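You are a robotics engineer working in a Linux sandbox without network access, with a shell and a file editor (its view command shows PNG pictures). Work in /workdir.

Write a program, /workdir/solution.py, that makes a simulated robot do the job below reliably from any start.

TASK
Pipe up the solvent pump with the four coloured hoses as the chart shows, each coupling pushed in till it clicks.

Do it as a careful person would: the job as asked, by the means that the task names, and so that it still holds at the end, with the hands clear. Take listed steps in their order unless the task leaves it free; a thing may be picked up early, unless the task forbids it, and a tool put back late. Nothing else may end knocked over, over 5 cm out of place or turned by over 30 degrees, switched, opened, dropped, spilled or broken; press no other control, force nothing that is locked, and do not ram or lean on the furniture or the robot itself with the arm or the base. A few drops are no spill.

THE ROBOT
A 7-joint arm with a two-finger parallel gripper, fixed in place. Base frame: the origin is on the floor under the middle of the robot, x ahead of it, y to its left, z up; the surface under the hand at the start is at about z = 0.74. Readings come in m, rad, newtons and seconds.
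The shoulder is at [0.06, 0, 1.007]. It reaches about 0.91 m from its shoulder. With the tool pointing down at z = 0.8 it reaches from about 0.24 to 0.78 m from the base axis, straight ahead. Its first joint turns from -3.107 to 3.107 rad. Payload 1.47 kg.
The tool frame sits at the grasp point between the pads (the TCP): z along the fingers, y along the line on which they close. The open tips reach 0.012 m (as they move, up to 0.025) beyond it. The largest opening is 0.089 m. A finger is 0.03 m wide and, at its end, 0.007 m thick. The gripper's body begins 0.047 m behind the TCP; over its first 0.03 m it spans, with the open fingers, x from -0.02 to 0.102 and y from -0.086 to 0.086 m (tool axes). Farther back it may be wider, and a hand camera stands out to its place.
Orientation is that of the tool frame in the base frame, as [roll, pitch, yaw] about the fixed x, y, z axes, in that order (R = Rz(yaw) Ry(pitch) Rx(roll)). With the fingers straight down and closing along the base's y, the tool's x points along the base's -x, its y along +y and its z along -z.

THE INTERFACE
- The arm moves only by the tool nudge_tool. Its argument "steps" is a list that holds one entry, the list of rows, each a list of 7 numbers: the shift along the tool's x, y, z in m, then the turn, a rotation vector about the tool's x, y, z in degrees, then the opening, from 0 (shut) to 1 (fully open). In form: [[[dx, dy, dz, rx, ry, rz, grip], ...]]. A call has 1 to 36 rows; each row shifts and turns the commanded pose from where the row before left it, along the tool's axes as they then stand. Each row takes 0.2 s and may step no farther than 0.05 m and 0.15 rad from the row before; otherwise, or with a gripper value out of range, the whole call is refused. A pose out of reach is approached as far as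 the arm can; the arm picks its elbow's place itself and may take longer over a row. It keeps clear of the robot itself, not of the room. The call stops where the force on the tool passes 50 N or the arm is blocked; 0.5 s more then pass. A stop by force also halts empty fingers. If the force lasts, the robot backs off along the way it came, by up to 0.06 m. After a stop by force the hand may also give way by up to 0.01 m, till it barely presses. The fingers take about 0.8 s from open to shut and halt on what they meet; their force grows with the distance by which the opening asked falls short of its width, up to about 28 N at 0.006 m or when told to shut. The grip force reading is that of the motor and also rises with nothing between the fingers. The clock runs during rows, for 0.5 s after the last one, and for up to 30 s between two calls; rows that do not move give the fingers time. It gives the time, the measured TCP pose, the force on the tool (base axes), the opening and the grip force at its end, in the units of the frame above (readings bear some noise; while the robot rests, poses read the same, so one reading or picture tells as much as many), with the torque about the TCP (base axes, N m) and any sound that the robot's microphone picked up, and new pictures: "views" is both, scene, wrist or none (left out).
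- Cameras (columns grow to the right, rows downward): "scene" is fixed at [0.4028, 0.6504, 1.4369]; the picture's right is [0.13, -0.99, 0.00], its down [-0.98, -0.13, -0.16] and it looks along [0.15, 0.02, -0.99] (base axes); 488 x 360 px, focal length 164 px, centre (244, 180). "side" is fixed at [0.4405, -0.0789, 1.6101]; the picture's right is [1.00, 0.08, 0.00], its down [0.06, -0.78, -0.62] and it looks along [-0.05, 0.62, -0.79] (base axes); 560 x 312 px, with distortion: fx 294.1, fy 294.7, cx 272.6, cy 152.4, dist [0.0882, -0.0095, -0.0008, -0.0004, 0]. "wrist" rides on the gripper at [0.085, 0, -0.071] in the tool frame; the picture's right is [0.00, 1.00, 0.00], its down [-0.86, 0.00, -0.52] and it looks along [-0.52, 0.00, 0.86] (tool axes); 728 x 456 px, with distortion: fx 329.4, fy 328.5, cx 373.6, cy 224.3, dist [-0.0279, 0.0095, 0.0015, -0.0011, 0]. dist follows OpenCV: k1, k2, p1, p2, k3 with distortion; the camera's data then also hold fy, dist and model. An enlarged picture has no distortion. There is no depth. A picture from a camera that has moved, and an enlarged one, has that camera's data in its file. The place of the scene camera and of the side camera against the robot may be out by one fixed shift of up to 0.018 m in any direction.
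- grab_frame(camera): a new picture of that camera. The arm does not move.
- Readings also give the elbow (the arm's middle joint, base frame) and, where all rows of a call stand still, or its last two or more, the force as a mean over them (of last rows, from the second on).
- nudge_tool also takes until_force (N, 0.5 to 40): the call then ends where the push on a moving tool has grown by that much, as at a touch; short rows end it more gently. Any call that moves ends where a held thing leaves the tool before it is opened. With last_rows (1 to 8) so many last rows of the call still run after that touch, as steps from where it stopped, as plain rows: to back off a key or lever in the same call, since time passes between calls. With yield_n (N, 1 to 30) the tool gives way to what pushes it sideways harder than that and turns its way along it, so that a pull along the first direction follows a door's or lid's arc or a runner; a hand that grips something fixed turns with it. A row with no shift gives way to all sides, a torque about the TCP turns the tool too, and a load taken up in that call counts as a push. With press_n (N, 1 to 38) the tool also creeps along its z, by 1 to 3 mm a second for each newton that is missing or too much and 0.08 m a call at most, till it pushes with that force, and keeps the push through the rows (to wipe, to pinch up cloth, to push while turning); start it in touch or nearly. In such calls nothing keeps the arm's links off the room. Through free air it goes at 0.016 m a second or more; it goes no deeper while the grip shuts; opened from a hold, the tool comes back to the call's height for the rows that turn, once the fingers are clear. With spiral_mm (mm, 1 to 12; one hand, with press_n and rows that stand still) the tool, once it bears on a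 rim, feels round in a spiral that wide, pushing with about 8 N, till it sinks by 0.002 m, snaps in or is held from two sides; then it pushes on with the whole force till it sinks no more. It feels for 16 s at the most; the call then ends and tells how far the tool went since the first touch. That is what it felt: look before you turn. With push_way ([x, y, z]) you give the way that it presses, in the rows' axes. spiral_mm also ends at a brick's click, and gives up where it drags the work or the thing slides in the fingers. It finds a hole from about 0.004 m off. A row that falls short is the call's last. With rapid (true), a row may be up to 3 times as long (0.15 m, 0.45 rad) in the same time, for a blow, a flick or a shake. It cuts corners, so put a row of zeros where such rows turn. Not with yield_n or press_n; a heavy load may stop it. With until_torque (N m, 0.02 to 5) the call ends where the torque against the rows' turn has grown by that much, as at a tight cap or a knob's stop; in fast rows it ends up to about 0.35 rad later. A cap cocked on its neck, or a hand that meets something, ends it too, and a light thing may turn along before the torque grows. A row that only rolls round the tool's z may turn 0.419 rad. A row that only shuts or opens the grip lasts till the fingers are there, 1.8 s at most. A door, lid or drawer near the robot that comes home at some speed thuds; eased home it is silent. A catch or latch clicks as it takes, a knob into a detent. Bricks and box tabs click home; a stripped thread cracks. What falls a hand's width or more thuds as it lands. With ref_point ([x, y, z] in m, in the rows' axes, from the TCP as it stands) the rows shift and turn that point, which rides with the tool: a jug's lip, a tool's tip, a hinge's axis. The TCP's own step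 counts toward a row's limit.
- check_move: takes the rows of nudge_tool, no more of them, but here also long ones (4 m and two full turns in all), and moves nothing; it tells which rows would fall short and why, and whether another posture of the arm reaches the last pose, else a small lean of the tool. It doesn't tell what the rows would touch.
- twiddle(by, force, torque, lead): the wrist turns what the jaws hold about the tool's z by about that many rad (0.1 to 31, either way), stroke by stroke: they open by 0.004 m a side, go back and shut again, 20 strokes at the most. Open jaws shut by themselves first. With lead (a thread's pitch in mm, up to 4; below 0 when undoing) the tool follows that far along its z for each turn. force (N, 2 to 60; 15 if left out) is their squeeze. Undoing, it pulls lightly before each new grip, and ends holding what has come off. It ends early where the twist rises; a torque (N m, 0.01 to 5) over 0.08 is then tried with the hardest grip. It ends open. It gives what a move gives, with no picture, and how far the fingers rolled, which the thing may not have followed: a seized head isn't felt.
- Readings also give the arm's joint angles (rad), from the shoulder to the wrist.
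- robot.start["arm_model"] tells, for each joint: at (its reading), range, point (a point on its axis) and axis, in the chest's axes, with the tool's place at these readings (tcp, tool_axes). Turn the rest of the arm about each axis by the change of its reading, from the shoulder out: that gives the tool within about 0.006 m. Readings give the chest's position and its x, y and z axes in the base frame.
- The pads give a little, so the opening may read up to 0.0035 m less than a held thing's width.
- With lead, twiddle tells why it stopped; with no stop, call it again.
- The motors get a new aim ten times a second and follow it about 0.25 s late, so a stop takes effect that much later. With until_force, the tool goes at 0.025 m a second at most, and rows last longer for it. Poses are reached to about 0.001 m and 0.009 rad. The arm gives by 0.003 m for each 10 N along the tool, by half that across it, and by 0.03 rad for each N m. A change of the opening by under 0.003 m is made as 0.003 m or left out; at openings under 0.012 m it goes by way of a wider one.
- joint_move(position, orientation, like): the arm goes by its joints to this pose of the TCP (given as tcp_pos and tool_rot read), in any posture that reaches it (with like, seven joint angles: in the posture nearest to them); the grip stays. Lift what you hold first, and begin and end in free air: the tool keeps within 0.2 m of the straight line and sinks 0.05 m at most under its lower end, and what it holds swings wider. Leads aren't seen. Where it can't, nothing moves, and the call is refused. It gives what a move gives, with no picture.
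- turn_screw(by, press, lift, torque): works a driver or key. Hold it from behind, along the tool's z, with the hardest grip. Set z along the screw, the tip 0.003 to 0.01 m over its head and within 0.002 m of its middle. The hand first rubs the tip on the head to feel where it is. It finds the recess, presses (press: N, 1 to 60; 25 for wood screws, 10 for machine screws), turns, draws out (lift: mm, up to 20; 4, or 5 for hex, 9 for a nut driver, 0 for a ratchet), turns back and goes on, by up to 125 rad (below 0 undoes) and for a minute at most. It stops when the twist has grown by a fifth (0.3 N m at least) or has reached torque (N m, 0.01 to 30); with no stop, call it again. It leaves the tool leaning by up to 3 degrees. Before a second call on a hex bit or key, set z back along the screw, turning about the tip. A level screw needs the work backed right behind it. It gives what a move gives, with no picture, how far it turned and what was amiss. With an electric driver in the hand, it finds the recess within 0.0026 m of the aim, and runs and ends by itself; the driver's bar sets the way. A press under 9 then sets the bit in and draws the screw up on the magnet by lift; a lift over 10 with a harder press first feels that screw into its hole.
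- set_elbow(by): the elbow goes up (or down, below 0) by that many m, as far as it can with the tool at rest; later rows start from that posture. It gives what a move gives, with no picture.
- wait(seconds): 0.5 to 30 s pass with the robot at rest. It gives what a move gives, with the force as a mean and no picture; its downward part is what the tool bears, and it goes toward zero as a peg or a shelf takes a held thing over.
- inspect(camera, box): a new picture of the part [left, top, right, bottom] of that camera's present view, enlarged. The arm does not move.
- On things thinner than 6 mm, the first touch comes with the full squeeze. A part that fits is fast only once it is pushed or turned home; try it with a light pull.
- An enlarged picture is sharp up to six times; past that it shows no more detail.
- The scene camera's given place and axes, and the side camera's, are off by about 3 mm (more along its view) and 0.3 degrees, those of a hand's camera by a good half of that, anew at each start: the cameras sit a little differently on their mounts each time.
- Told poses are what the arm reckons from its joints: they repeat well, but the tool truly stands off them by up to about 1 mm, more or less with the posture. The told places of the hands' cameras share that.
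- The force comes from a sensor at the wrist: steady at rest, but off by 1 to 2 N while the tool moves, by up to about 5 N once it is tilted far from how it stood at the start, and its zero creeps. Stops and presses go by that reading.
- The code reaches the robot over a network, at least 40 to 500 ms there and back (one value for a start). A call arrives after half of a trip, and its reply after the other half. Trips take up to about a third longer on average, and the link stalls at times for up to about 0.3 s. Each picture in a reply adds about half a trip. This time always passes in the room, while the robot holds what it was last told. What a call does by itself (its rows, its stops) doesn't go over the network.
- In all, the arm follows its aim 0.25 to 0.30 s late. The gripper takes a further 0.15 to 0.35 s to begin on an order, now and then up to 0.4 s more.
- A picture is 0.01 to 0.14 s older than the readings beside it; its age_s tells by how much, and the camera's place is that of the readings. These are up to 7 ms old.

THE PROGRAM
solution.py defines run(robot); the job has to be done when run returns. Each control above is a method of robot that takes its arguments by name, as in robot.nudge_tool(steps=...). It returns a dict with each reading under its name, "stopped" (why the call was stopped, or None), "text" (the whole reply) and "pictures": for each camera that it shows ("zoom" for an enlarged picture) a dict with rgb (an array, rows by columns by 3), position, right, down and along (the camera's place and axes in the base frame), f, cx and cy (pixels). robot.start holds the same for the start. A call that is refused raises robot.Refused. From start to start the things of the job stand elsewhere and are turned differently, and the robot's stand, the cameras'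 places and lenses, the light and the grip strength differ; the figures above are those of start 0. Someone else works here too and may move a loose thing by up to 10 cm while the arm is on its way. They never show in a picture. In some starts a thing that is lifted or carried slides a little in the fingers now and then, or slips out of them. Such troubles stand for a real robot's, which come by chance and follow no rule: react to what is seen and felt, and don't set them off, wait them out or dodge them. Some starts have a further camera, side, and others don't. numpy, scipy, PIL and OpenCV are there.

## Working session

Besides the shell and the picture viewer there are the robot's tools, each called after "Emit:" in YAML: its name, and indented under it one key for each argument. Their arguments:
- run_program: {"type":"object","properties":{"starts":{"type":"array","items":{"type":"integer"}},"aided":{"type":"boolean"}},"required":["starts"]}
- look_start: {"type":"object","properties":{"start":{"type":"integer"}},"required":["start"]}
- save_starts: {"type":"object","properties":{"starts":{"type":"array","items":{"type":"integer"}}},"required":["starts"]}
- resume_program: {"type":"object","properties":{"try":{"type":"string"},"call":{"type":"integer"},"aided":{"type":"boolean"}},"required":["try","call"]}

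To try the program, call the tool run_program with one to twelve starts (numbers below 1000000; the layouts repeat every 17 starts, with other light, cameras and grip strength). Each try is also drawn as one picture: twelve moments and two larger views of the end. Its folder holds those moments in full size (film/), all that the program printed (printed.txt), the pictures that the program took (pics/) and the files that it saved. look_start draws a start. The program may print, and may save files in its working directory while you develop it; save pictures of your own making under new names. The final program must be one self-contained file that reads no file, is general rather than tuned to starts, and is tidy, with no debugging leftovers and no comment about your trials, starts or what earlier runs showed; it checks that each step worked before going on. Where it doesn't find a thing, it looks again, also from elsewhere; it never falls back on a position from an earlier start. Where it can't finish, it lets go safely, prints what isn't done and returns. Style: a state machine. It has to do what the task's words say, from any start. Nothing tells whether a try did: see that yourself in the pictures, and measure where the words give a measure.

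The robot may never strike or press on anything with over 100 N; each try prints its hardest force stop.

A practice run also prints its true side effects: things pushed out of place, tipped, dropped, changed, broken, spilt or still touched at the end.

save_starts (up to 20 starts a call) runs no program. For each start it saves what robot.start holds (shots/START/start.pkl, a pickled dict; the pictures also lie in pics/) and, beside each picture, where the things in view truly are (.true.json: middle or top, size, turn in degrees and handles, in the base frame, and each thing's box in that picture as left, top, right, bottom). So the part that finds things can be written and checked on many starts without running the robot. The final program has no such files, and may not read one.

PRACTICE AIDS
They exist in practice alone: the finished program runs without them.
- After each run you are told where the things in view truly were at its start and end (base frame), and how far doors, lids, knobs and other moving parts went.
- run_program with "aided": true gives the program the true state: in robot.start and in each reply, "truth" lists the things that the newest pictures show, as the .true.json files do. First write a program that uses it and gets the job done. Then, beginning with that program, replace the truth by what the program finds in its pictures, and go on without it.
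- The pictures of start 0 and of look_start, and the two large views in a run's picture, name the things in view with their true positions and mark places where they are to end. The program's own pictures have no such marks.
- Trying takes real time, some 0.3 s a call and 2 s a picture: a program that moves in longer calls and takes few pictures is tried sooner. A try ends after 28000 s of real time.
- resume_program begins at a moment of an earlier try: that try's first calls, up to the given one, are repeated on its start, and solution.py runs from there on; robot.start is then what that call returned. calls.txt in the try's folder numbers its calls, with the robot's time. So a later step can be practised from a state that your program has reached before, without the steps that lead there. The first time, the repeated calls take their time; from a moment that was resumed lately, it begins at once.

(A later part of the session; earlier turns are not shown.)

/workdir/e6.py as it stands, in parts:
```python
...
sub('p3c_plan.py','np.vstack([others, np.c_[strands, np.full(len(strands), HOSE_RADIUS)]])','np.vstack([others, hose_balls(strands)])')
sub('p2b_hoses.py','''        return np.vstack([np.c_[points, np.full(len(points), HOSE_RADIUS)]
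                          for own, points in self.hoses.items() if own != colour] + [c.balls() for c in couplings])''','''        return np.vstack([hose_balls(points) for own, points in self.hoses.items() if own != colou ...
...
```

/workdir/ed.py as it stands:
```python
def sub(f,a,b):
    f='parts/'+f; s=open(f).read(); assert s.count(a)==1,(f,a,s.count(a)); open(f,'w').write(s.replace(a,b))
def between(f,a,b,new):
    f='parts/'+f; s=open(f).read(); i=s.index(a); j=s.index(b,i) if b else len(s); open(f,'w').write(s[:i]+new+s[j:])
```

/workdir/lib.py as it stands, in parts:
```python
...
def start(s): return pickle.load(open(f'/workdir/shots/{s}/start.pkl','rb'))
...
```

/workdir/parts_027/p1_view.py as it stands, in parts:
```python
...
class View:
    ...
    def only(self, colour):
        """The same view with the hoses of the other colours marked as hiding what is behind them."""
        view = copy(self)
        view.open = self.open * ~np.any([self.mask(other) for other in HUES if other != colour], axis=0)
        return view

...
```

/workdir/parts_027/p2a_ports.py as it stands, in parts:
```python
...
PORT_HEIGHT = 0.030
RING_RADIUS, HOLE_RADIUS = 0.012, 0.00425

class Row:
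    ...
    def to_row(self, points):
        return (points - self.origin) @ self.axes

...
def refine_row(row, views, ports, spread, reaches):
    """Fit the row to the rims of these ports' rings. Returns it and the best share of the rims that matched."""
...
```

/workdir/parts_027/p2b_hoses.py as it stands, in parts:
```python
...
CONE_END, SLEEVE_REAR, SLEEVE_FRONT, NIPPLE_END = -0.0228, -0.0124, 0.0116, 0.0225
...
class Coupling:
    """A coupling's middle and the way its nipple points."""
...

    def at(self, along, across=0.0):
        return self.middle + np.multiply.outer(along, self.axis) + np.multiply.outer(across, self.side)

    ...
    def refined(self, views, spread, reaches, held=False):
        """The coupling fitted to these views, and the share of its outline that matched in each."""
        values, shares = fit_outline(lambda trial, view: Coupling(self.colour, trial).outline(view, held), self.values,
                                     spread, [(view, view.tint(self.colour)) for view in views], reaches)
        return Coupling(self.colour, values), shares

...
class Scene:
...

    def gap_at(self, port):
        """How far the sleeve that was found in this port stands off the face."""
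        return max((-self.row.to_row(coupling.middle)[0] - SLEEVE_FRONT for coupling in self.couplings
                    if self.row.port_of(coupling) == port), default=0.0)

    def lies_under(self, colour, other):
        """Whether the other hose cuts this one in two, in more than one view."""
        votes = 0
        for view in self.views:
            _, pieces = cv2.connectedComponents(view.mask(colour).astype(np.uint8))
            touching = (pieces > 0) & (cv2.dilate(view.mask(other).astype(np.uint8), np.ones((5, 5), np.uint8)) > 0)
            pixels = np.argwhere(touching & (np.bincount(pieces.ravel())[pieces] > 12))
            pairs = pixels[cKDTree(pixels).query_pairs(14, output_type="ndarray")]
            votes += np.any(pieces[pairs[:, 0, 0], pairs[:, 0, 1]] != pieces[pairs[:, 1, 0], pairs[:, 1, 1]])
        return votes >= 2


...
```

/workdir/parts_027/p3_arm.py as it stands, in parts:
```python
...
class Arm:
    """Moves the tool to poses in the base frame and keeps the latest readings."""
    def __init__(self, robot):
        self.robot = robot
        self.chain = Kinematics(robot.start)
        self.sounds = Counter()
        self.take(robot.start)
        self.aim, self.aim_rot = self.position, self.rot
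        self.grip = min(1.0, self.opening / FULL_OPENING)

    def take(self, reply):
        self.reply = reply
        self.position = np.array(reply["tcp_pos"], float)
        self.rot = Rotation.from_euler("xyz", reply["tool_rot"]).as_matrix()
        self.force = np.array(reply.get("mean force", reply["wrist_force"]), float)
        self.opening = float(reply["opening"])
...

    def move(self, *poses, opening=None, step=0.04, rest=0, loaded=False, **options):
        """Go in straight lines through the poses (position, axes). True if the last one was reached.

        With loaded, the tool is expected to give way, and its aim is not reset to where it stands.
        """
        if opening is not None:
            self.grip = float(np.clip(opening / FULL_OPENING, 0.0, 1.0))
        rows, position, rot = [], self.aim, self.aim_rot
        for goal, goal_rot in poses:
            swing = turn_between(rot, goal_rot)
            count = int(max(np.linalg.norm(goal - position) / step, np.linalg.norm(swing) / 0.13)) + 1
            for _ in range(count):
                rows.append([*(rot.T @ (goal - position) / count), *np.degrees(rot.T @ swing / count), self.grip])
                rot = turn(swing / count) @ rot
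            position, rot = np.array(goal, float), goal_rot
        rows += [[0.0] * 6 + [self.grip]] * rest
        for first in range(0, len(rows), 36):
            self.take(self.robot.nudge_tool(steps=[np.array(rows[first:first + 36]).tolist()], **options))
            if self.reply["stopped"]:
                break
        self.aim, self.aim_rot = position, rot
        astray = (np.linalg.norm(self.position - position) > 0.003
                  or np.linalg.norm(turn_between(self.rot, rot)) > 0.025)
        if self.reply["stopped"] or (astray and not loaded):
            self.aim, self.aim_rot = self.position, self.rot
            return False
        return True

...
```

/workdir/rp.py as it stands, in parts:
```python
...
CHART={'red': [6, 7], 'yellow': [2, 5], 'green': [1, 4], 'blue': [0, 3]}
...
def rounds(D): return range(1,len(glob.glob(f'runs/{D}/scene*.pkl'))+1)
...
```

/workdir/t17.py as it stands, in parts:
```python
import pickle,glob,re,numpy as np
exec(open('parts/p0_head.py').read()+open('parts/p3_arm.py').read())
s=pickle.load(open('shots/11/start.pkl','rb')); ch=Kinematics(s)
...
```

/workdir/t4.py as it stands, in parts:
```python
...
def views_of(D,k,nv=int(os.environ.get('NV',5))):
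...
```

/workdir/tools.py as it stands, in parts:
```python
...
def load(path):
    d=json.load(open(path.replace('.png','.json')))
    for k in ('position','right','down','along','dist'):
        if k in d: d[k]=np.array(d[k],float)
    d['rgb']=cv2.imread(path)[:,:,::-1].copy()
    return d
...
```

View /workdir/v/a.png

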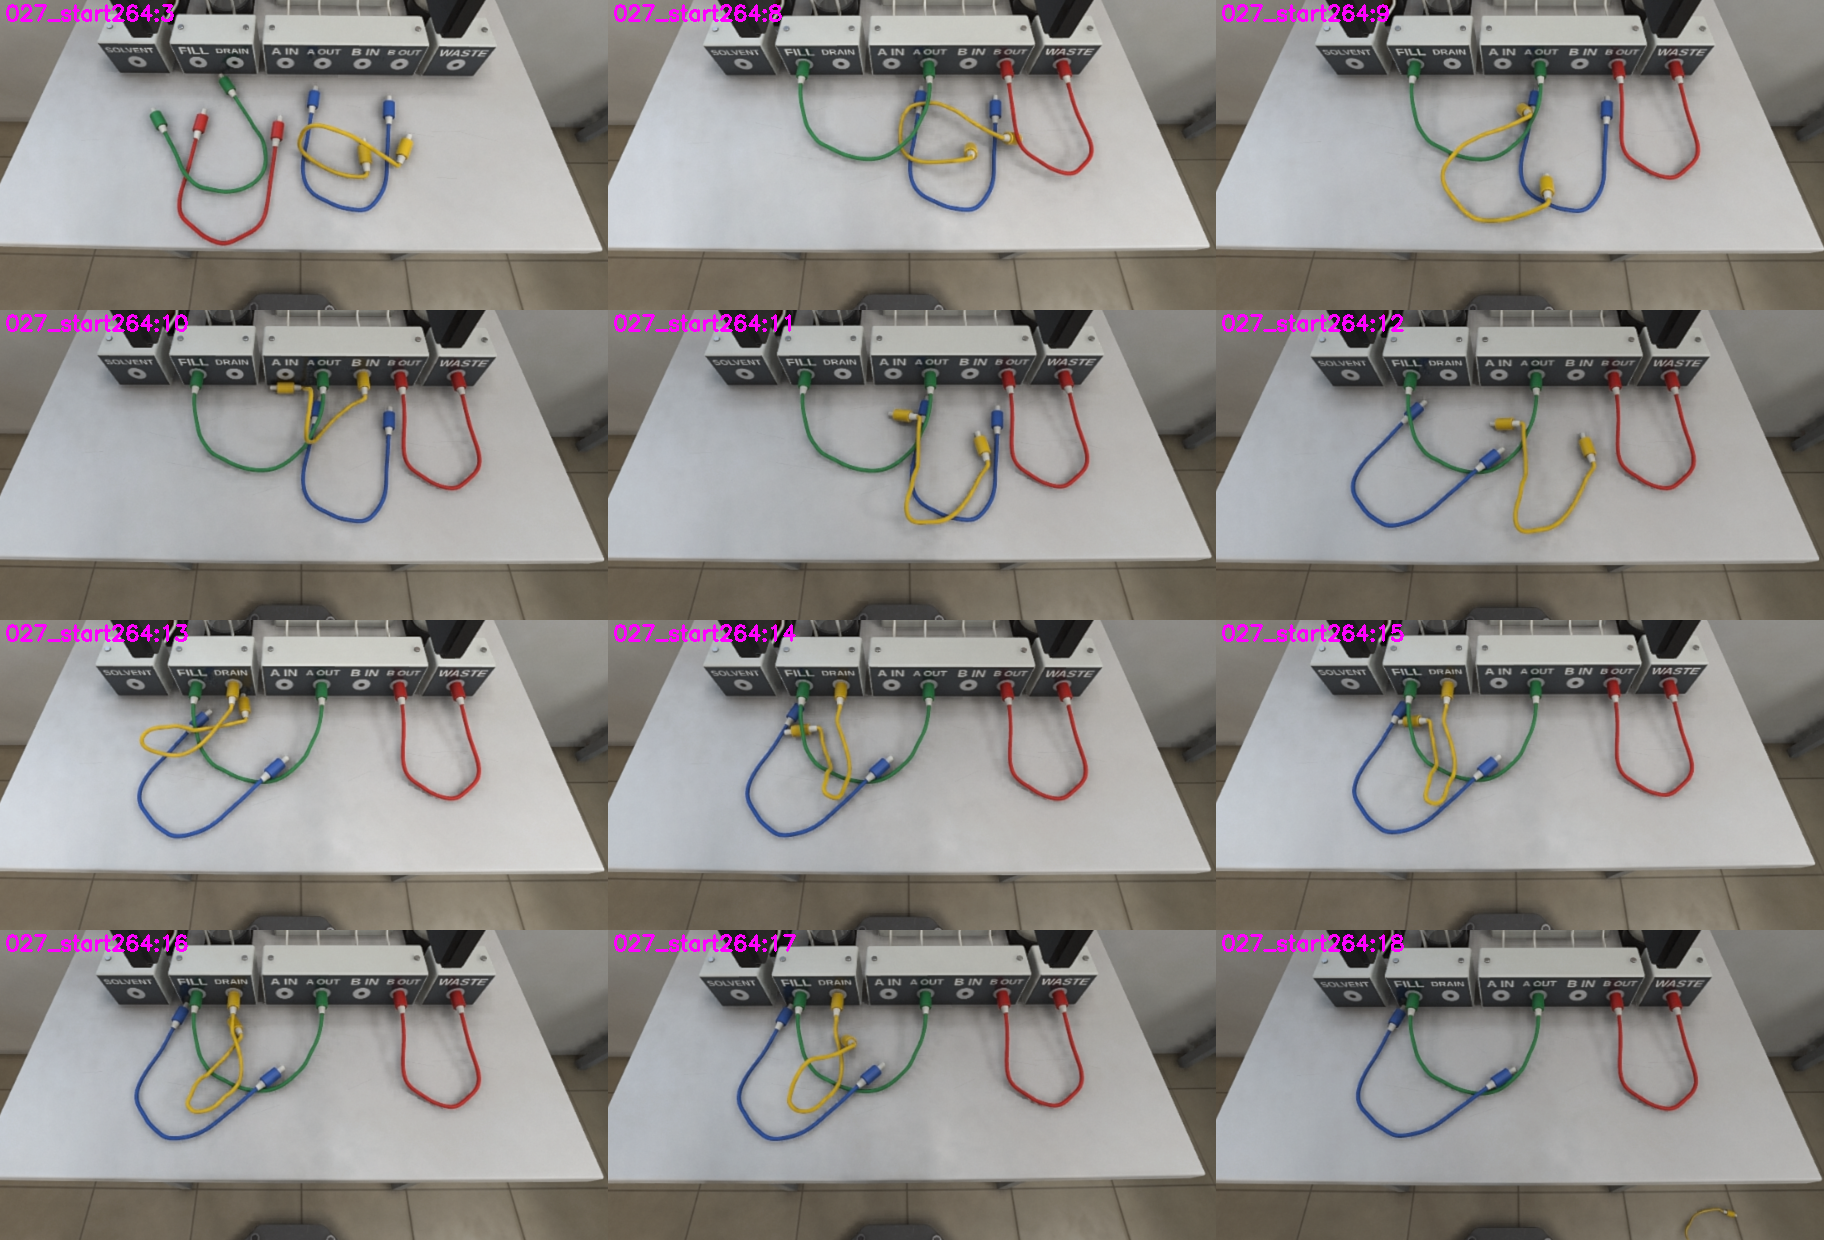

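```bash
cd /workdir && python3 - <<'E'
from ed import *
sub('p3_arm.py','''    def move(self, *poses, opening=None, step=0.04, rest=0, loaded=False, **options):
        """Go in straight lines through the poses (position, axes). True if the last one was reached.

        With loaded, the tool is expected to give way, and its aim is not reset to where it stands.
''','''    def move(self, *poses, opening=None, step=0.04, rest=0, loaded=False, retries=3, **options):
        """Go in straight lines through the poses (position, axes). True if the last one was reached.

        With loaded, the tool is expected to give way, and its aim is not reset to where it stands.
        If the arm is blocked by the robot's own stand, it raises its elbow and goes on.
''')
sub('p3_arm.py','''            self.aim, self.aim_rot = self.position, self.rot
            return False
        return True

    def set_opening''','''            self.aim, self.aim_rot = self.position, self.rot
            if retries and "blocked" in str(self.reply["stopped"]):
                self.take(self.robot.set_elbow(by=0.1))
                return self.move(*poses, step=step, rest=rest, loaded=loaded, retries=retries - 1, **options)
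            return False
        return True

    def set_opening''')
E
(cat parts/p0_head.py parts/p3_arm.py; cat <<'E'
def run(robot):
    import pickle
    s0 = pickle.load(open('/workdir/shots/11/start.pkl', 'rb'))
    robot.start = {**s0, **robot.start}
    arm = Arm(robot); arm.grip = 0.0
    t = arm.take
    def take(r): t(r); print('   ', arm.position, arm.joints, str(r['stopped'])[:50], flush=True)
    arm.take = take
    rng = np.random.default_rng(1)
    R = lambda y: Rotation.from_euler('xyz', [np.pi, 0, y]).as_matrix()
    for k in range(3):
        d = rng.uniform(-0.02, 0.02, 3) * [1, 1, 0] * (k > 0)
        print(arm.move((np.array([0.356, 0.236, 1.11]) + d, R(-2.356)), step=0.02, until_force=8))
        print(arm.move((np.array([0.3361, 0.2153, 0.83]) + d, R(-2.17)), step=0.02, until_force=8))
E
) > solution.py; tail -3 runs/032_start113/calls.txt; head -3 runs/032_start113/calls.txt; sed -n 30,126p parts/p2a_ports.py; grep -n "def fit_outline" -A48 parts/p1_view.py
```

```text
225 618.8 s nudge_tool
226 619.6 s nudge_tool
227 620.3 s nudge_tool
1 2.4 s nudge_tool
2 2.5 s grab_frame
3 4.0 s nudge_tool
        inward, left, height = self.to_row(coupling.middle)
        port = int(np.argmin(np.abs(PORT_OFFSETS - left)))
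        if (inward > -0.024 and abs(PORT_OFFSETS[port] - left) < 0.006 and abs(height - PORT_HEIGHT) < 0.007
                and abs(wrap(coupling.heading - self.heading)) < 0.35):
            return port
        return None


def find_rings(view):
    """Where bright rings with a dark hole show, taken to stand at the height of the ports."""
    grey = cv2.resize(cv2.GaussianBlur(view.grey, (0, 0), 0.6), None, fx=2, fy=2, interpolation=cv2.INTER_CUBIC)
    groups = []
    for level in np.geomspace(30, 230, 22):
        contours, tree = cv2.findContours((grey > level).astype(np.uint8), cv2.RETR_CCOMP, cv2.CHAIN_APPROX_NONE)
        for index, contour in enumerate(contours):
            if tree[0, index, 3] >= 0 or tree[0, index, 2] < 0 or not 30 < len(contour) < 900:
                continue
            hole = max((contours[k] for k in np.flatnonzero(tree[0, :, 3] == index)), key=cv2.contourArea)
            area, (middle, size, _) = cv2.contourArea(contour), cv2.fitEllipse(contour)
            pixel = np.array(middle) / 2 - 0.25
            if (not 0.93 < area / (np.pi * size[0] * size[1] / 4 + 1e-9) < 1.05
                    or not 0.015 < cv2.contourArea(hole) / area < 0.33
                    or np.linalg.norm(hole.mean(axis=(0, 1)) - middle) > 0.12 * max(size)
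                    or view.rays(pixel)[0, 2] > -0.1):
                continue
            point = view.on_level(pixel, TABLE + PORT_HEIGHT)[0]
            if 0.66 < max(size) / 4 * view.depth(point) / view.focal[0] / RING_RADIUS < 1.5:
                group = next((g for g in groups if np.linalg.norm(g[0] - point) < 0.008), None)
                if group is None:
                    groups.append([point])
                else:
                    group.append(point)
    return np.array([np.median(group, axis=0) for group in groups]).reshape(-1, 3)


def match_row(rings):
    """The row whose port spacing explains the rings clearly better than any other, or None."""
    tried = []
    for first, second in permutations(rings, 2):
        span = np.linalg.norm(first - second)
        left = (first - second) / span
        inward = np.cross(left, UP)
        if inward @ first < 0.2:
            continue
        for a, b in combinations(PORT_OFFSETS, 2):
            if abs(a - b - span) < 0.004 + 0.01 * span:
                middle = (first + second) / 2 - left * (a + b) / 2
                misses = np.linalg.norm(rings[:, None] - middle - np.outer(PORT_OFFSETS, left), axis=2).min(axis=0)
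                tried.append((np.clip(1 - (misses / 0.006) ** 2, 0, 1).sum(), middle, np.arctan2(inward[1], inward[0])))
    score, middle, heading = max(tried, key=lambda item: item[0], default=(0, None, None))
    rival = max((item[0] for item in tried if np.linalg.norm(item[1] - middle) > 0.02), default=0)
    return Row(middle[0], middle[1], TABLE, heading) if score > max(4.2, rival + 0.8) else None


def refine_row(row, views, ports, spread, reaches):
    """Fit the row to the rims of these ports' rings. Returns it and the best share of the rims that matched."""
    angles = np.linspace(0, 2 * np.pi, 20, endpoint=False)
    radial = np.tile(np.stack([0 * angles, np.cos(angles), np.sin(angles)], axis=1), (len(ports), 1))
    rims = RING_RADIUS * radial + np.repeat([[0, PORT_OFFSETS[port], PORT_HEIGHT] for port in ports], len(angles), 0)

    def outline(values, _):
        trial = Row(*values)
        outward = radial @ trial.axes.T
        return trial.to_base(rims), np.cross(trial.inward, outward), outward, np.ones(len(rims), bool)

    values, shares = fit_outline(outline, row.values, spread, [(view, view.grey) for view in views], reaches)
    return Row(*values), max(shares)


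def table_white(view, row):
    """The camera's colour cast, from the bare table in front of the ports."""
    pixels = view.project(row.to_base(np.mgrid[-0.2:-0.03:0.005, -0.22:0.22:0.005, 0:1].reshape(3, -1).T))
    pixels = pixels[sample(view.open, pixels, 0) > 0]
    colours = np.array([sample(view.rgb[..., k], pixels) for k in range(3)]).T + 1.0
    return np.median(colours / colours.mean(axis=1, keepdims=True), axis=0) if len(pixels) else 1.0


def read_chart(view, row):
    """Which two ports each colour joins. The chart's eight lines end in the order of the ports."""
    across, heights = np.arange(0.34, -0.34, -0.001), np.arange(0.17, 0.42, 0.001)
    wall = np.array(list(product([0.2], heights, across)))[:, [0, 2, 1]]
    pixels = view.project(row.to_base(wall)).reshape(len(heights), len(across), 2)
    masks = {colour: sample((view.mask(colour) * view.open).astype(np.float32), pixels) > 0.5 for colour in HUES}
    votes = Counter()
    for level in range(len(heights)):
        runs = []
        for colour, mask in masks.items():
            ends = np.flatnonzero(np.diff(np.r_[0, mask[level], 0])).reshape(-1, 2)
            runs += [(first, colour) for first, last in ends if 2 <= last - first <= 20]
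        order = tuple(colour for _, colour in sorted(runs))
        if sorted(order) == sorted(2 * list(HUES)):
            votes[order] += 1
    order, count = (votes.most_common(1) or [(None, 0)])[0]
    if count < 6 or count < 0.7 * sum(votes.values()):
        return None
    return {colour: [port for port in range(8) if order[port] == colour] for colour in HUES}

100:def fit_outline(outline, guess, spread, looks, reaches):
101-    """Fit a shape to the edges in the looks (view, image), searching less far each round.
102-
103-    outline(values, view) gives points, tangents, outward directions and which points show. spread tells how far
104-    each value may be off the guess. Returns the values and, for each look, the share of the outline that matched.
105-    """
106-    guess, spread = np.array(guess, float), np.array(spread, float)
107-    values = guess
108-    for reach in reaches:
109-        edges = []
110-        for view, image in looks:
111-            points, tangents, outward, shown = outline(values, view)
112-            pixels, normals, fall = find_edges(view, image, points, tangents, outward, reach)
113-            shown = shown & np.isfinite(fall)
114-            usual = np.percentile(fall[shown], 80) + 1.0 if shown.any() else 1.0
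115-            edges.append((view, pixels, normals, np.where(shown, np.clip(4 * fall / usual - 0.4, 0, 1), 0), shown))
116-
117-        def misses(trial):
118-            return [np.sum((view.project(outline(trial, view)[0]) - pixels) * normals, axis=1)
119-                    for view, pixels, normals, _, _ in edges]
120-
121-        def residuals(scaled):
122-            return np.concatenate([miss * edge[3] for miss, edge in zip(misses(guess + scaled * spread), edges)]
123-                                  + [2 * scaled])
124-
125-        solution = least_squares(residuals, (values - guess) / spread, loss="cauchy" if reach == reaches[-1]
126-                                 else "soft_l1", f_scale=1.5, max_nfev=15)
127-        values = guess + solution.x * spread
128-    return values, [np.sum((np.abs(miss) < 1.5) & (edge[3] > 0.3)) / max(edge[4].sum(), 0.3 * len(miss))
129-                    for miss, edge in zip(misses(values), edges)]
130-
131-
132-def finger_outline(opening):
133-    """Straight edges of the fully open fingertips in tool axes: points, tangents and directions into the finger."""
134-    points, tangents, inward = [], [], []
135-    for side in (1, -1):
136-        for start, end, way in FINGER_EDGES:
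137-            start, end, way = (np.array(item) * [1, side, 1] for item in (start, end, way))
138-            points += list(np.linspace(start, end, 10) + [0, side * opening / 2, 0])
139-            tangents += [(end - start) / np.linalg.norm(end - start)] * 10
140-            inward += [way] * 10
141-    return np.array(points), np.array(tangents), np.array(inward, float)
142-
143-
144-def camera_offset(view, position, rot, opening):
145-    """How far the camera stands off its told place, from where the open fingertips show; None if they don't."""
146-    points, tangents, inward = (item @ rot.T for item in finger_outline(opening))
147-    view = view.unhidden()
148-
```

Emit:
resume_program:
  try: "032_start113"
  call: 201

```text
start 113: the program ran to its end; ended at 667 s after 8 calls; force stops 0; side effects: sl green b is still touched; picture: runs/033_start113/film.png
truly, at the start (base frame, m): green hose middle [0.245, 0.182, 0.742]; green coupling middle [0.255, 0.289, 0.748], turned -34.0 degrees; green coupling middle [0.339, 0.222, 0.747], turned -34.0 degrees; red hose middle [0.272, 0.313, 0.743]; red coupling middle [0.318, 0.407, 0.747], turned -56.0 degrees; red coupling middle [0.376, 0.321, 0.747], turned -56.0 degrees; blue hose middle [0.524, 0.057, 0.743]; blue coupling middle [0.564, 0.154, 0.747], turned -52.0 degrees; blue coupling middle [0.628, 0.071, 0.747], turned -52.0 degrees; yellow hose middle [0.564, -0.005, 0.745]; yellow coupling middle [0.597, 0.093, 0.747], turned -49.0 degrees; yellow coupling middle [0.667, 0.016, 0.747], turned -49.0 degrees
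truly, at the end (base frame, m): green hose middle [0.275, 0.144, 0.768]; green coupling middle [0.269, 0.237, 0.747], turned -26.0 degrees; green coupling middle [0.352, 0.217, 0.812], turned -35.0 degrees; red hose middle [0.272, 0.313, 0.743]; red coupling middle [0.318, 0.407, 0.747], turned -56.0 degrees; red coupling middle [0.376, 0.321, 0.747], turned -56.0 degrees; blue hose middle [0.524, 0.057, 0.743]; blue coupling middle [0.564, 0.154, 0.747], turned -52.0 degrees; blue coupling middle [0.628, 0.071, 0.747], turned -52.0 degrees; yellow hose middle [0.438, 0.207, 0.757]; yellow coupling middle [0.433, 0.328, 0.77], turned -45.0 degrees; yellow coupling middle [0.56, 0.202, 0.769], turned -45.0 degrees
    [0.3406 0.2153 1.0117] [ 2.81   0.635 -2.358  2.293  0.44   1.354  2.529] stopped in row 1: the arm was blocked (arm near th
    [0.3405 0.2153 1.0115] [ 3.04   0.532 -2.519  2.306  0.309  1.299  2.653] None
    [0.3555 0.2363 1.1106] [ 2.67   0.562 -2.32   1.937  0.403  1.609  2.641] None
True
    [0.3354 0.2155 0.8299] [ 2.595  0.438 -1.887  2.62   0.614  0.766  2.382] None
True
    [0.3735 0.2284 1.1101] [ 2.555  0.56  -2.264  1.909  0.424  1.613  2.583] None
True
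    [0.3533 0.208  0.8297] [ 2.546  0.346 -1.895  2.599  0.508  0.724  2.403] None
True
    [0.369  0.2318 1.1095] [ 2.562  0.572 -2.265  1.913  0.429  1.616  2.59 ] None
True
    [0.3484 0.2116 0.8291] [ 2.555  0.37  -1.883  2.604  0.538  0.731  2.405] None
True
```

```bash
cd /workdir && cat t4.py | head -40; cat > t18.py <<'E'
from rp import *
from multiprocessing import Pool
def one(a):
    D,k=a
    row,V=views_of('runs/'+D,k); plugged=sorted(pickle.load(open(f'runs/{D}/scene{k:02d}.pkl','rb'))[3])
    if D=='027_start247' and k==10: plugged=[5]
    out=[]
    if row.to_row(V[0].position)[1]<0: V=V[::-1]
    for port in plugged:
        colour=[c for c in CHART if port in CHART[c]][0]; g=[]
        for v in V:
            near=[p for p in range(8) if abs(p-port)<=1]
            r,sh=refine_row(row,[v],near,[0.002,0.002,0.0003,0.001],(0.003,0.0015))
            c=Coupling(colour,[*(r.port(port)-(SLEEVE_FRONT+0.001)*r.inward),r.heading,0])
            c,(s,)=c.refined([v.only(colour)],[0.004,0.004,0.0003,0.03,0.01],(0.005,0.003,0.0015))
            g.append(((-r.to_row(c.middle)[0]-SLEEVE_FRONT)*1000,sh,s))
        out.append((D,k,port,np.array(g)))
    return out
if __name__=='__main__':
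    A=[('027_start247',k) for k in range(5,11)]+[('027_start264',k) for k in (13,15,16,17)]
    for D in sorted(glob.glob('runs/02[347]_start*')):
        D=D[5:]; A.append((D,max(rounds(D))))
    R=sum(Pool(8).map(one,A),[]); pickle.dump(R,open('cache/gaps.pkl','wb'))
    np.set_printoptions(precision=1,suppress=True,linewidth=200)
    for D,k,p,g in R[:26]: print(D,k,p,g[:,0],g[:,1],g[:,2])
    G=np.array([r[3] for r in R[26:]]); ok=(G[...,1]>0.4)&(G[...,2]>0.5)
    for i in range(5): print(i,ok[:,i].mean().round(2),np.percentile(G[ok[:,i],i,0],[0,2,10,50,90,98,100]))
E
nproc; time python3 t18.py
```

```text
# offline replay of surveys: python3 t4.py run k...
from lib import *
import time,re
def views_of(D,k,nv=int(os.environ.get('NV',5))):
    rv,off,white,plugged,n=pickle.load(open(f'{D}/scene{k:02d}.pkl','rb'))[:5]
    W=[f for f in sorted(glob.glob(D+'/pics/*wrist.png'),key=lambda f:int(os.path.basename(f).split('_')[0]))]
    calls=[l.split() for l in open(D+'/calls.txt')]; calls=[c for c in calls if c and c[0].isdigit()]
    if not os.path.basename(W[0]).startswith('000'):
        last=pickle.load(open(D+'/states.pkl','rb')); shift=int(calls[-1][0])-max(last)
        cnt=len(W)-sum(1 for c in calls if int(c[0])>n+shift and c[3]=='grab_frame')
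    else: cnt=1+sum(1 for c in calls if int(c[0])<=n and c[3]=='grab_frame')
    W=W[cnt-nv:cnt]
    V=[]
    for f in W:
        p=load(f); v=View(p,off,white)
        R=np.array([-0.8556*v.axes[1]-0.5176*v.axes[2],v.axes[0],-0.5176*v.axes[1]+0.8556*v.axes[2]]).T
        P=p['position']-R@[.085,0,-.07]
        for side in (1,-1):
            c=finger_corners(.0887,side)*[1.05,1,1]
            for a in range(0,len(c)-4,4): v.hide(P+c[a:a+8]@R.T)
        V.append(v)
    return Row(*rv),V
def desc(row,c): return f"{c.colour}{(row.to_row(c.middle)*1000).round().astype(int).tolist()}h{np.degrees(wrap(c.heading-row.heading)):.0f}p{np.degrees(c.pitch):.0f}"
if __name__=='__main__':
    D=sys.argv[1]; ims=[]
    for k in map(int,sys.argv[2:]):
        row,V=views_of(D,k); t=time.time()
        sc=Scene(row,V,(-.33,-.42,.0025),(.04,.42,.07))
        print(k,round(time.time()-t,1),{c:len(p) for c,p in sc.hoses.items()})
        for c in sc.couplings:
            r=sleeve_grasp(sc,c,c)
            print('  ',desc(row,c),'room',round(r[0]*1000,1),r[2],'z',round((r[1][0][2]-c.middle[2])*1000,1))
        ims+=[draw_scene(sc,res=.0012),V[1].rgb[:300,:,::-1].clip(0,255).astype(np.uint8)]
    mont(ims,2,'v/a.png')
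2
027_start247 5 5 [-0.3 -0.1 -0.2 -0.  -0.2] [0.8 0.9 0.9 0.9 0.9] [0.7 0.9 0.9 0.9 1. ]
027_start247 6 5 [-0.1  0.2  0.6  0.2  0.7] [0.9 0.9 0.9 0.9 0.9] [0.9 0.9 1.  0.9 1. ]
027_start247 7 5 [0.7 1.1 1.3 1.3 1.7] [0.9 0.9 0.9 0.9 0.9] [0.9 0.9 0.9 0.9 1. ]
027_start247 8 5 [1.1 1.6 1.6 1.8 2.1] [0.9 0.9 0.9 0.9 0.9] [0.9 1.  0.9 0.9 1. ]
027_start247 9 5 [1.5 2.3 2.2 2.6 2.6] [0.9 0.9 0.9 0.9 0.9] [0.9 1.  0.9 0.9 1. ]
027_start247 10 5 [6.1 6.  6.8 6.2 7.2] [0.9 0.9 0.9 0.9 0.9] [0.9 0.9 0.9 0.9 1. ]
027_start264 13 1 [ 0.7  0.1  0.1 -0.1 -0.1] [0.8 0.8 0.8 0.8 0.8] [0.9 0.9 0.9 0.9 0.8]
027_start264 13 2 [ 0.1 -0.1  0.  -0.  -0.3] [0.8 0.8 0.8 0.8 0.8] [0.9 0.9 0.9 1.  0.9]
027_start264 13 4 [ 0.7 -0.2  1.   0.7  0.8] [0.9 1.  0.9 0.9 0.9] [0.9 0.3 0.9 0.9 0.9]
027_start264 13 6 [-0.1  0.1  0.1  0.1  0.4] [0.8 0.8 0.8 0.8 0.8] [0.9 1.  1.  0.9 1. ]
027_start264 13 7 [-0.1  0.1 -0.1 -0.   0.2] [0.8 0.8 0.8 0.8 0.8] [1. 1. 1. 1. 1.]
027_start264 15 1 [ 0.4 -0.   0.  -0.3 -0.4] [0.8 0.8 0.8 0.8 0.8] [0.9 0.9 0.9 0.9 0.9]
027_start264 15 2 [1.6 1.4 1.8 1.5 1.5] [0.8 0.8 0.8 0.8 0.9] [0.9 0.9 1.  0.9 0.9]
027_start264 15 4 [0.4 1.3 1.  0.6 1.1] [0.9 1.  0.9 0.9 0.9] [0.9 0.2 0.9 0.9 0.9]
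027_start264 15 6 [-0.1  0.1  0.2  0.1  0.4] [0.8 0.8 0.8 0.8 0.8] [1.  1.  0.9 1.  1. ]
027_start264 15 7 [-0.1  0.1  0.  -0.1  0.2] [0.8 0.8 0.8 0.8 0.8] [1.  1.  1.  0.9 1. ]
027_start264 16 1 [ 0.6 -0.1  0.3 -0.2 -0.4] [0.8 0.8 0.8 0.8 0.8] [0.9 0.9 0.9 0.9 0.9]
027_start264 16 2 [1.7 1.5 1.6 1.5 1.2] [0.8 0.8 0.8 0.8 0.8] [1.  0.9 1.  1.  0.9]
027_start264 16 4 [0.6 1.1 1.  0.6 0.9] [0.9 1.  0.9 0.9 0.9] [0.9 0.2 0.9 0.9 0.9]
027_start264 16 6 [-0.   0.1  0.2  0.   0.3] [0.8 0.8 0.8 0.8 0.8] [0.9 1.  1.  1.  1. ]
027_start264 16 7 [-0.   0.1 -0.1 -0.1  0.1] [0.8 0.7 0.8 0.8 0.8] [1.  1.  1.  1.  0.9]
027_start264 17 1 [ 0.4  0.1 -0.  -0.4 -0.9] [0.8 0.8 0.8 0.8 0.8] [0.9 0.9 0.9 1.  0.9]
027_start264 17 2 [3.  2.7 2.9 2.5 2.3] [0.8 0.8 0.8 0.8 0.8] [1.  1.  1.  1.  0.9]
027_start264 17 4 [0.7 1.3 1.1 0.8 0.7] [0.9 1.  0.9 0.9 0.9] [0.9 0.2 0.9 0.9 0.9]
027_start264 17 6 [-0.1  0.1  0.2  0.2  0.4] [0.8 0.8 0.8 0.8 0.8] [0.9 1.  0.9 0.9 1. ]
027_start264 17 7 [-0.3 -0.  -0.2 -0.2  0.1] [0.8 0.8 0.8 0.8 0.8] [1.  1.  1.  0.9 1. ]
0 1.0 [-0.9 -0.6 -0.2  0.2  1.   1.8  3. ]
1 0.89 [-0.5 -0.3 -0.1  0.1  0.7  1.4  2.5]
2 1.0 [-0.5 -0.3 -0.1  0.5  1.2  2.   3.1]
3 0.89 [-0.4 -0.3 -0.2  0.1  0.7  1.4  2.4]
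4 1.0 [-1.8 -0.8 -0.4  0.3  1.   1.6  2.6]
real	0m38.556s
user	1m9.742s
sys	0m5.779s
```

```bash
cd /workdir && python3 - <<'E'
import pickle,numpy as np
R=pickle.load(open('cache/gaps.pkl','rb'))[26:]
np.set_printoptions(precision=1,suppress=True,linewidth=200)
M=[]
for D,k,p,g in R:
    ok=(g[:,1]>0.4)&(g[:,2]>0.5); m=np.median(g[ok,0]); M.append(m)
    if m>0.8: print(D,k,p,round(m,1),g[:,0],ok.astype(int))
print(len(M),np.histogram(M,np.arange(-0.6,2.7,0.2)))
E
cat sm.py | head -40
```

```text
023_start51 10 0 0.9 [0.9 0.9 0.5 0.1 1.2] [1 1 1 1 1]
023_start51 10 1 1.0 [1.5 1.  1.4 0.8 0.9] [1 1 1 1 1]
023_start51 10 2 0.9 [1.1 0.9 1.  1.2 0.5] [1 1 1 0 1]
023_start66 23 2 0.9 [1.1 0.8 1.2 0.9 0.5] [1 1 1 1 1]
023_start67 12 2 0.9 [1.1 0.9 1.  0.6 0.5] [1 1 1 1 1]
023_start77 25 2 2.5 [3.  2.5 3.  2.4 2.3] [1 1 1 1 1]
023_start77 25 4 1.0 [1.  2.2 1.6 1.  0.1] [1 0 1 1 1]
024_start111 37 1 0.9 [1.8 0.9 1.8 0.9 0.5] [1 1 1 1 1]
024_start111 37 3 2.6 [2.6 2.3 3.1 1.  2.6] [1 1 1 0 1]
024_start111 37 4 1.4 [1.3 1.  2.2 1.5 0.9] [1 0 1 1 1]
024_start111 37 7 1.1 [1.1 1.1 1.2 1.  1.6] [1 1 1 1 1]
024_start112 13 6 0.9 [0.6 1.  0.8 0.9 0.9] [1 1 1 1 1]
024_start128 25 4 1.2 [ 1.1  1.   1.7  1.2 -0.8] [1 0 1 1 1]
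024_start145 22 2 2.4 [2.8 2.4 2.8 2.3 2.1] [1 1 1 1 1]
024_start145 22 4 1.1 [0.9 1.  1.6 1.3 0.7] [1 0 1 1 1]
024_start162 17 2 1.4 [1.8 1.4 1.9 1.4 1. ] [1 1 1 1 1]
024_start179 37 1 1.4 [2.1 1.4 1.8 1.2 1. ] [1 1 1 1 1]
024_start196 15 4 1.9 [1.9 0.5 2.2 1.8 1.6] [1 0 1 1 1]
027_start108 11 2 1.1 [1.2 1.  1.4 1.8 0.7] [1 1 1 0 1]
027_start108 11 3 1.3 [1.3 1.2 2.  1.  1.2] [1 1 1 0 1]
027_start109 11 4 0.9 [1.  0.8 1.5 0.7 0.9] [1 1 1 1 1]
027_start115 13 6 1.3 [1.2 1.3 1.4 1.2 1.4] [1 1 1 1 1]
027_start116 10 7 0.8 [0.6 0.8 1.  0.7 1.3] [1 1 1 1 1]
027_start134 12 7 1.2 [1.1 1.2 1.2 1.2 1.6] [1 1 1 1 1]
027_start247 24 0 0.9 [1.3 0.6 0.9 0.6 1.8] [1 1 1 1 1]
237 (array([ 1,  8, 46, 80, 44, 18, 15,  9,  7,  5,  0,  0,  1,  0,  0,  2]), array([-0.6, -0.4, -0.2,  0. ,  0.2,  0.4,  0.6,  0.8,  1. ,  1.2,  1.4,  1.6,  1.8,  2. ,  2.2,  2.4,  2.6]))
# compact summary: python3 sm.py run_dir [first_round last_round]
import sys,re,os
Q=os.environ.get('Q')
for D in [a for a in sys.argv[1:] if not a.isdigit()]:
    R=[int(a) for a in sys.argv[1:] if a.isdigit()] or [0,99]
    print('==',D); line=''; k=0
    for l in open(D+'/log.txt'):
        l=l.rstrip()
        m=re.match(r'\[(\d+) t\d+ r\d+\] (\w+): (.*)',l)
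        if not m:
            if 'heard' in l: line+=' <'+l.split('heard')[1].strip()+'>'
            elif 'stopped' in l:
                f=eval(l[l.rindex('['):]); n=sum(x*x for x in f)**.5
                if n>2.5 or 'changed' not in l: line+=f" !{l.split()[1]}:{n:.0f}N"+('' if 'changed' in l else '('+l.split('stopped:')[1][17:50]+')')
            continue
        n,name,rest=m.groups(); nxt=rest.split('-> ')[-1]
        if name=='survey':
            if line and R[0]<=k<=R[1] and not (Q and re.fullmatch(r'\S+ grasp \S+ z\S+( p\S+)? OK\d+N',line)): print(line)
            k=int(rest.split()[0][1:]); line=f"#{k}@{n}"
        elif name=='next_option':
            p=rest.replace(', ',',').split(); line+=f" {p[0].split('_')[-1]} {p[2] if p[2]!='None' else p[1]}"+(f">{p[3]}" if p[3]!='None' else '')
        elif name=='grasp':
            z=re.search(r'open (\S+) z (\S+)',rest); line+=(f" z{z[2]}" if z else '')+('' if nxt=='carry' else ' FAIL '+rest[rest.find('sh'):rest.find(' z ')])
        elif name=='carry': line+=' carry->'+nxt
        elif name=='align':
            p=re.search(r' p (\S+)',rest); line+=(f" p{p[1]}" if p else '')+('' if nxt=='push' else ' ALIGNFAIL')
        elif name in('push','shove'):
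            T=re.findall(r'(-?[\d.]+)/(-?\d+)',rest); line+=f" {'OK' if 'snap' in rest else 'no'}{max(int(f) for d,f in T)}N"+('' if 'snap' in rest else f"d{max(float(d) for d,f in T)}")
        elif name=='take_hose':
            m=re.search(r'open (\S+) z (\S+) path (.*) ->',rest); P=eval(m[3]); line+=f" o{float(m[1])*1000:.1f} z{m[2]} {P[0]}>{P[-1][:2]}".replace(', ',',')+('' if nxt=='move_hose' else ' MISS')
        elif name in('put_down','finish'): line+=' '+name
    if R[0]<=k<=R[1]: print(line)
```

```bash
cd /workdir && cat > t19.py <<'E'
from t18 import *
for D,p in [('027_start134',7),('027_start115',6),('027_start108',3),('023_start51',1)]:
    print(D,p)
    L=open(f'runs/{D}/log.txt').read().splitlines()
    for i,l in enumerate(L):
        if 'next_option: grasp' in l and l.endswith(f' {p}'):
            for m in L[i:i+8]:
                if 'push:' in m or 'align:' in m: print('   ',m[:260])
    for k in rounds(D):
        if p in pickle.load(open(f'runs/{D}/scene{k:02d}.pkl','rb'))[3]:
            print('  ',k,[np.median(g[:,0]).round(1) for _,_,q,g in one((D,k)) if q==p])
E
python3 t19.py; python3 sm.py runs/027_start134 runs/027_start115 | cut -c1-150
```

```text
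027_start134 7
    [84 t217 r330] align:  sh [0.77, 0.77, 0.77, 0.68, 0.77] held [-6.5 -0.  18. ] -> push
    [94 t233 r355] push: snap 2.2/4(-0,-3) 3.5/4(-0,-1) 5.8/5(0,-1) 6.4/7(0,-1) 7.3/11(-0,-1) 7.8/14(0,-2) 12.0/10(0,1) 10.8/-8(-1,3) 10.7/-1(-2,-2) off [0.5 1.1] -> let_go
   3 [np.float64(1.1)]
   4 [np.float64(1.0)]
   5 [np.float64(1.2)]
   6 [np.float64(1.2)]
   7 [np.float64(1.3)]
   8 [np.float64(1.3)]
   9 [np.float64(1.3)]
   10 [np.float64(1.3)]
   11 [np.float64(1.2)]
   12 [np.float64(1.2)]
027_start115 6
    [59 t131 r196] align:  sh [0.77, 0.77, 0.45, 0.64, 0.77] held [-6.4  0.2 18. ] -> push
    [69 t145 r220] push: snap 2.4/2(-1,-0) 3.7/4(-1,-1) 5.8/5(-1,1) 6.7/8(-1,-0) 7.6/11(-0,0) 8.4/15(-0,-1) 12.2/10(-0,2) 10.5/-8(-3,5) 10.6/0(-3,2) off [ 1.6 -0.2] -> let_go
   2 [np.float64(1.1)]
   3 [np.float64(1.1)]
   4 [np.float64(1.2)]
   5 [np.float64(1.2)]
   6 [np.float64(1.2)]
   7 [np.float64(1.3)]
   8 [np.float64(1.3)]
   9 [np.float64(1.4)]
   10 [np.float64(1.3)]
   11 [np.float64(1.3)]
   12 [np.float64(1.3)]
   13 [np.float64(1.3)]
027_start108 3
    [106 t204 r317] align:  sh [0.73, 0.73, 0.82, 0.64, 0.86] held [-7.4 -0.1 19.7] -> push
    [116 t219 r342] push: snap 3.1/3(0,-1) 4.8/5(-0,-2) 6.3/5(0,-1) 6.9/8(-0,-1) 7.9/12(1,-2) 8.3/14(0,-2) 12.2/8(-0,2) 11.2/-8(-0,4) 11.2/1(0,0) off [0.1 0.5] -> let_go
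   3 [np.float64(0.8)]
   4 [np.float64(0.7)]
   5 [np.float64(0.7)]
   6 [np.float64(0.8)]
   7 [np.float64(0.7)]
   8 [np.float64(0.9)]
   9 [np.float64(0.9)]
   10 [np.float64(1.5)]
   11 [np.float64(1.2)]
023_start51 1
    [55 t122 r177] align:  sh [0.73, 0.59, 0.68, 0.27, 0.73] held [-6.3 -0.3 18.4] -> push
    [65 t136 r196] push: snap 1.0/3(2,-0) 1.8/4(1,-0) 2.9/6(1,-1) 4.4/6(1,-0) 5.4/11(2,-1) 6.2/14(2,-1) 9.2/10(0,2) 9.1/-5(-1,2) 9.0/3(2,-1) off [-0.1  0.8] -> let_go
   2 [np.float64(0.9)]
   3 [np.float64(1.0)]
   4 [np.float64(1.0)]
   5 [np.float64(0.9)]
   6 [np.float64(0.9)]
   7 [np.float64(1.1)]
   8 [np.float64(1.0)]
   9 [np.float64(1.2)]
   10 [np.float64(1.0)]
== runs/027_start134
#1@23 fetch green o4.3 z25.7 [-55,186,25]>[-225,0]
#2@60 grasp red[-38,118,8]h16p3>7 z26.0 OK14N
#3@107 grasp red[-87,-99,9]h15p-4>6 z29.7 !119:3N carry->let_go
#4@143 grasp red[-78,-94,8]h25p-1>6 z30.4 OK15N
#5@192 grasp green[-154,-97,8]h-45p-6>4 z31.2 OK13N
#6@241 grasp green[-71,88,8]h24p3>1 z26.0 OK15N
#7@285 grasp blue[-34,-89,8]h14p4>3 z26.1 OK14N
#8@335 grasp blue[-147,139,8]h59p-0>0 z25.9 OK16N
#9@379 grasp yellow[-55,-258,7]h-12p0>5 z26.7 OK15N
#10@423 pull yellow[-151,56,8]h61p0 o4.3 z26.3 [-177,8,25]>[-177,37]
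#11@454 grasp yellow[-159,89,8]h72p-1>2 z26.0 OK14N
#12@501
== runs/027_start115
#1@34 grasp red[-75,125,7]h24p1>6 z26.0 OK15N
#2@82 pull red[-106,-255,9]h-34p-3 o14.7 z25.7 [-95,-263,26]>[-47,-269]
#3@104 grasp red[-62,-267,8]h-18p-2>7 z26.9 OK14N
#4@144 grasp green[-110,209,7]h-17p-1>4 z25.7 OK14N
#5@188 grasp green[-88,91,7]h31p0>1 z26.4 OK14N
#6@231 fetch blue grasp yellow[-137,-267,7]h-31p1>5 z26.1 OK16N
#7@286 pull yellow[-99,19,8]h33p-4 o15.2 z25.9 [-87,27,25]>[-60,45]
#8@324 grasp yellow[-71,39,8]h26p-5>2 z27.7 OK16N
#9@387 fetch blue o4.4 z25.8 [-227,-222,25]>[-185,90]
#10@425 fetch blue o3.9 z25.3 [-188,93,26]>[-195,120]
#11@459 grasp blue[-56,177,7]h2p2>0 z25.7 OK15N
#12@516 grasp blue[-157,80,8]h-64p4>3 z25.9 OK13N
#13@563
```

```bash
cd /workdir && python3 - <<'E'
from ed import *
between('p2b_hoses.py','    def gap_at(self, port):','    def lies_under(','''    def gap_at(self, colour, port):
        """How far the sleeve in this port stands off the face. Each view measures it against the rings beside it."""
        gaps = []
        for view in self.views:
            row, _ = refine_row(self.row, [view], ports_near(port), [0.002, 0.002, 0.0003, 0.001], (0.003, 0.0015))
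            coupling, (share,) = Coupling.seated(colour, row, port, 0.001).refined(
                [view.only(colour)], [0.004, 0.004, 0.0003, 0.03, 0.01], (0.005, 0.003, 0.0015))
            if share > 0.5:
                gaps.append(-row.to_row(coupling.middle)[0] - SLEEVE_FRONT)
        return np.median(gaps) if len(gaps) > 1 else 0.0

''')
sub('p2b_hoses.py','''    def at(self, along, across=0.0):''','''    @classmethod
    def seated(cls, colour, row, port, gap=0.0):
        return cls(colour, [*(row.port(port) - (SLEEVE_FRONT + gap) * row.inward), row.heading, 0.0])

    def at(self, along, across=0.0):''')
sub('p2a_ports.py','''def find_rings(view):''','''def ports_near(port):
    return [other for other in range(8) if abs(other - port) <= 1]


def find_rings(view):''')
sub('p2a_ports.py','RING_RADIUS, HOLE_RADIUS = 0.012, 0.00425','RING_RADIUS = 0.012')
E
cat ed.py; cat lib.py | head -20; sed -n 1,100p parts/p1_view.py
```

```text
def sub(f,a,b):
    f='parts/'+f; s=open(f).read(); assert s.count(a)==1,(f,a,s.count(a)); open(f,'w').write(s.replace(a,b))
def between(f,a,b,new):
    f='parts/'+f; s=open(f).read(); i=s.index(a); j=s.index(b,i) if b else len(s); open(f,'w').write(s[:i]+new+s[j:])
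import glob,pickle,json,sys
from itertools import product,permutations,combinations
from scipy.ndimage import map_coordinates,gaussian_filter1d
import os
for _f in sorted(glob.glob(os.path.dirname(os.path.abspath(__file__))+'/parts/p[0-3]*.py')): exec(compile(open(_f).read(),_f,'exec'))
from tools import load
from mont import mont
np.set_printoptions(suppress=True,linewidth=200)
def start(s): return pickle.load(open(f'/workdir/shots/{s}/start.pkl','rb'))
def R_of(r): return Rotation.from_euler('xyz',r['tool_rot']).as_matrix()
def hide_fingers(v,P,R,opening):
    tip=0.012+0.0135*np.sqrt(max(0,1-(opening/0.0887)**2))
    for s in (1,-1):
        for lo,hi in [((-.017,-.001,-.02),(.017,.010,tip+.001)),((-.017,-.001,-.047),(.017,.018,tip-.015)),((-.017,-.001,-.05),(.017,.04,tip-.035))]:
            c=box_corners(lo,hi)+[0,opening/2,0]
            v.hide(P+(c*[1,s,1])@R.T)
def survey(s):
    O,yaw,log=pickle.load(open(f'/workdir/runs/009_start{s}/log.pkl','rb'))
    offs=[camera_offset(View(p),P,R,.0888) for p,t,P,R in log]
    off=np.median([o for o in offs if o is not None],0)
# ---------------------------------------------------------------------------- pictures

HUES = {"red": 1.0, "yellow": 48.0, "green": 139.0, "blue": -138.0}
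FINGER_EDGES = [((0.015, 0.00785, 0.0096), (0.015, 0.00785, -0.0014), (0, -1, 0)),
                ((0.015, 0.004, 0.0116), (0.015, 0.0064, 0.0116), (0, 0, -1)),
                ((0.011, 0.0, 0.0113), (-0.011, 0.0, 0.0113), (0, 0, -1)),
                ((-0.0142, 0.0, 0.0073), (-0.0142, 0.0, -0.0087), (1, 0, 0))]


class View:
    """A picture of the wrist camera. offset corrects the camera's place (in its own axes), white its colour cast."""

    def __init__(self, picture, offset=(0.0, 0.0, 0.0), white=1.0):
        self.rgb = (picture["rgb"] / white).astype(np.float32)
        self.grey = self.rgb.mean(axis=2)
        self.axes = np.array([picture["right"], picture["down"], picture["along"]], float)
        self.position = np.array(picture["position"], float) + np.asarray(offset) @ self.axes
        self.focal = np.array([picture["f"], picture.get("fy", picture["f"])], float)
        self.centre = np.array([picture["cx"], picture["cy"]], float)
        self.dist = np.array(picture.get("dist", np.zeros(5)), float)
        self.open = np.ones(self.grey.shape, np.uint8)
        self.masks = {}

    def depth(self, points):
        return (points - self.position) @ self.axes[2]

    def project(self, points):
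        local = (points - self.position) @ self.axes.T
        x, y = (local[:, :2] / np.maximum(local[:, 2:], 0.005)).T
        k1, k2, p1, p2, k3 = self.dist
        r2 = x * x + y * y
        radial = 1 + r2 * (k1 + r2 * (k2 + r2 * k3))
        return np.stack([x * radial + 2 * p1 * x * y + p2 * (r2 + 2 * x * x),
                         y * radial + 2 * p2 * x * y + p1 * (r2 + 2 * y * y)], axis=1) * self.focal + self.centre

    def rays(self, pixels):
        matrix = np.array([[self.focal[0], 0, self.centre[0]], [0, self.focal[1], self.centre[1]], [0, 0, 1]])
        flat = cv2.undistortPoints(np.array(pixels, float).reshape(-1, 1, 2), matrix, self.dist).reshape(-1, 2)
        return np.c_[flat, np.ones(len(flat))] @ self.axes

    def on_level(self, pixels, height):
        rays = self.rays(pixels)
        return self.position + rays * (height - self.position[2]) / rays[:, 2:]

    def hide(self, corners):
        """Mark what lies behind a convex body as not to be seen."""
        hull = cv2.convexHull(np.clip(self.project(corners), -2e4, 2e4).astype(np.int32))
        cv2.fillConvexPoly(self.open, hull, 0)

    def unhidden(self):
        view = copy(self)
        view.open = np.ones_like(self.open)
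        return view

    def only(self, colour):
        """The same view with the hoses of the other colours marked as hiding what is behind them."""
        view = copy(self)
        view.open = self.open * ~np.any([self.mask(other) for other in HUES if other != colour], axis=0)
        return view

    def tint(self, colour):
        """How much of that colour each pixel holds, in grey levels."""
        red, green, blue = self.rgb.transpose(2, 0, 1)
        a, b = red - (green + blue) / 2, (green - blue) * 0.866
        cos, sin = np.cos(np.radians(HUES[colour])), np.sin(np.radians(HUES[colour]))
        return np.maximum(a * cos + b * sin - 1.5 * np.abs(b * cos - a * sin), 0).astype(np.float32)

    def mask(self, colour):
        if colour not in self.masks:
            tint = cv2.GaussianBlur(self.tint(colour), (0, 0), 0.6)
            peak = cv2.dilate(tint, np.ones((5, 5), np.uint8))
            least = 0.14 * self.rgb.max(axis=2) + 0.06 * np.percentile(self.grey[::4, ::4], 90)
            self.masks[colour] = (tint > least) & (tint > 0.4 * peak)
        return self.masks[colour]


def sample(image, pixels, order=1):
    """The image's values at the pixels; 0 outside it."""
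    return map_coordinates(image, [pixels[..., 1], pixels[..., 0]], order=order, cval=0)


def find_edges(view, image, points, tangents, outward, reach):
    """Search across an outline for where the image falls most: pixels, normals and how steep the fall is."""
    pixels = view.project(points)
    normals = (view.project(points + 1e-3 * tangents) - pixels)[:, ::-1] * [1, -1]
    normals /= np.linalg.norm(normals, axis=1, keepdims=True) + 1e-9
    normals *= np.sign(np.sum(normals * (view.project(points + 1e-3 * outward) - pixels), axis=1, keepdims=True))
    span = max(2.0, reach * view.focal[0] / np.median(view.depth(points)))
    steps = np.arange(-span - 2, span + 2.1, 0.5)
    lines = pixels[:, None] + steps[:, None] * normals[:, None]
    fall = -gaussian_filter1d(sample(image, lines), 2.0, axis=1, order=1, mode="nearest")
    best = np.argmax((fall * np.exp(-0.5 * (steps / span) ** 2))[:, 4:-4], axis=1) + 4
    before, peak, after = (fall[np.arange(len(best)), best + k] for k in (-1, 0, 1))
    shift = np.clip((after - before) / (2 * np.maximum(2 * peak - before - after, 1e-6)), -1, 1)
    found = pixels + (steps[best] + 0.5 * shift)[:, None] * normals
    seen = sample(view.open, np.stack([pixels, found - 2 * normals, found, found + 2 * normals]), 0).all(axis=0)
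    return found, normals, np.where(seen, np.maximum(peak, 0), np.nan)


def fit_outline(outline, guess, spread, looks, reaches):
```

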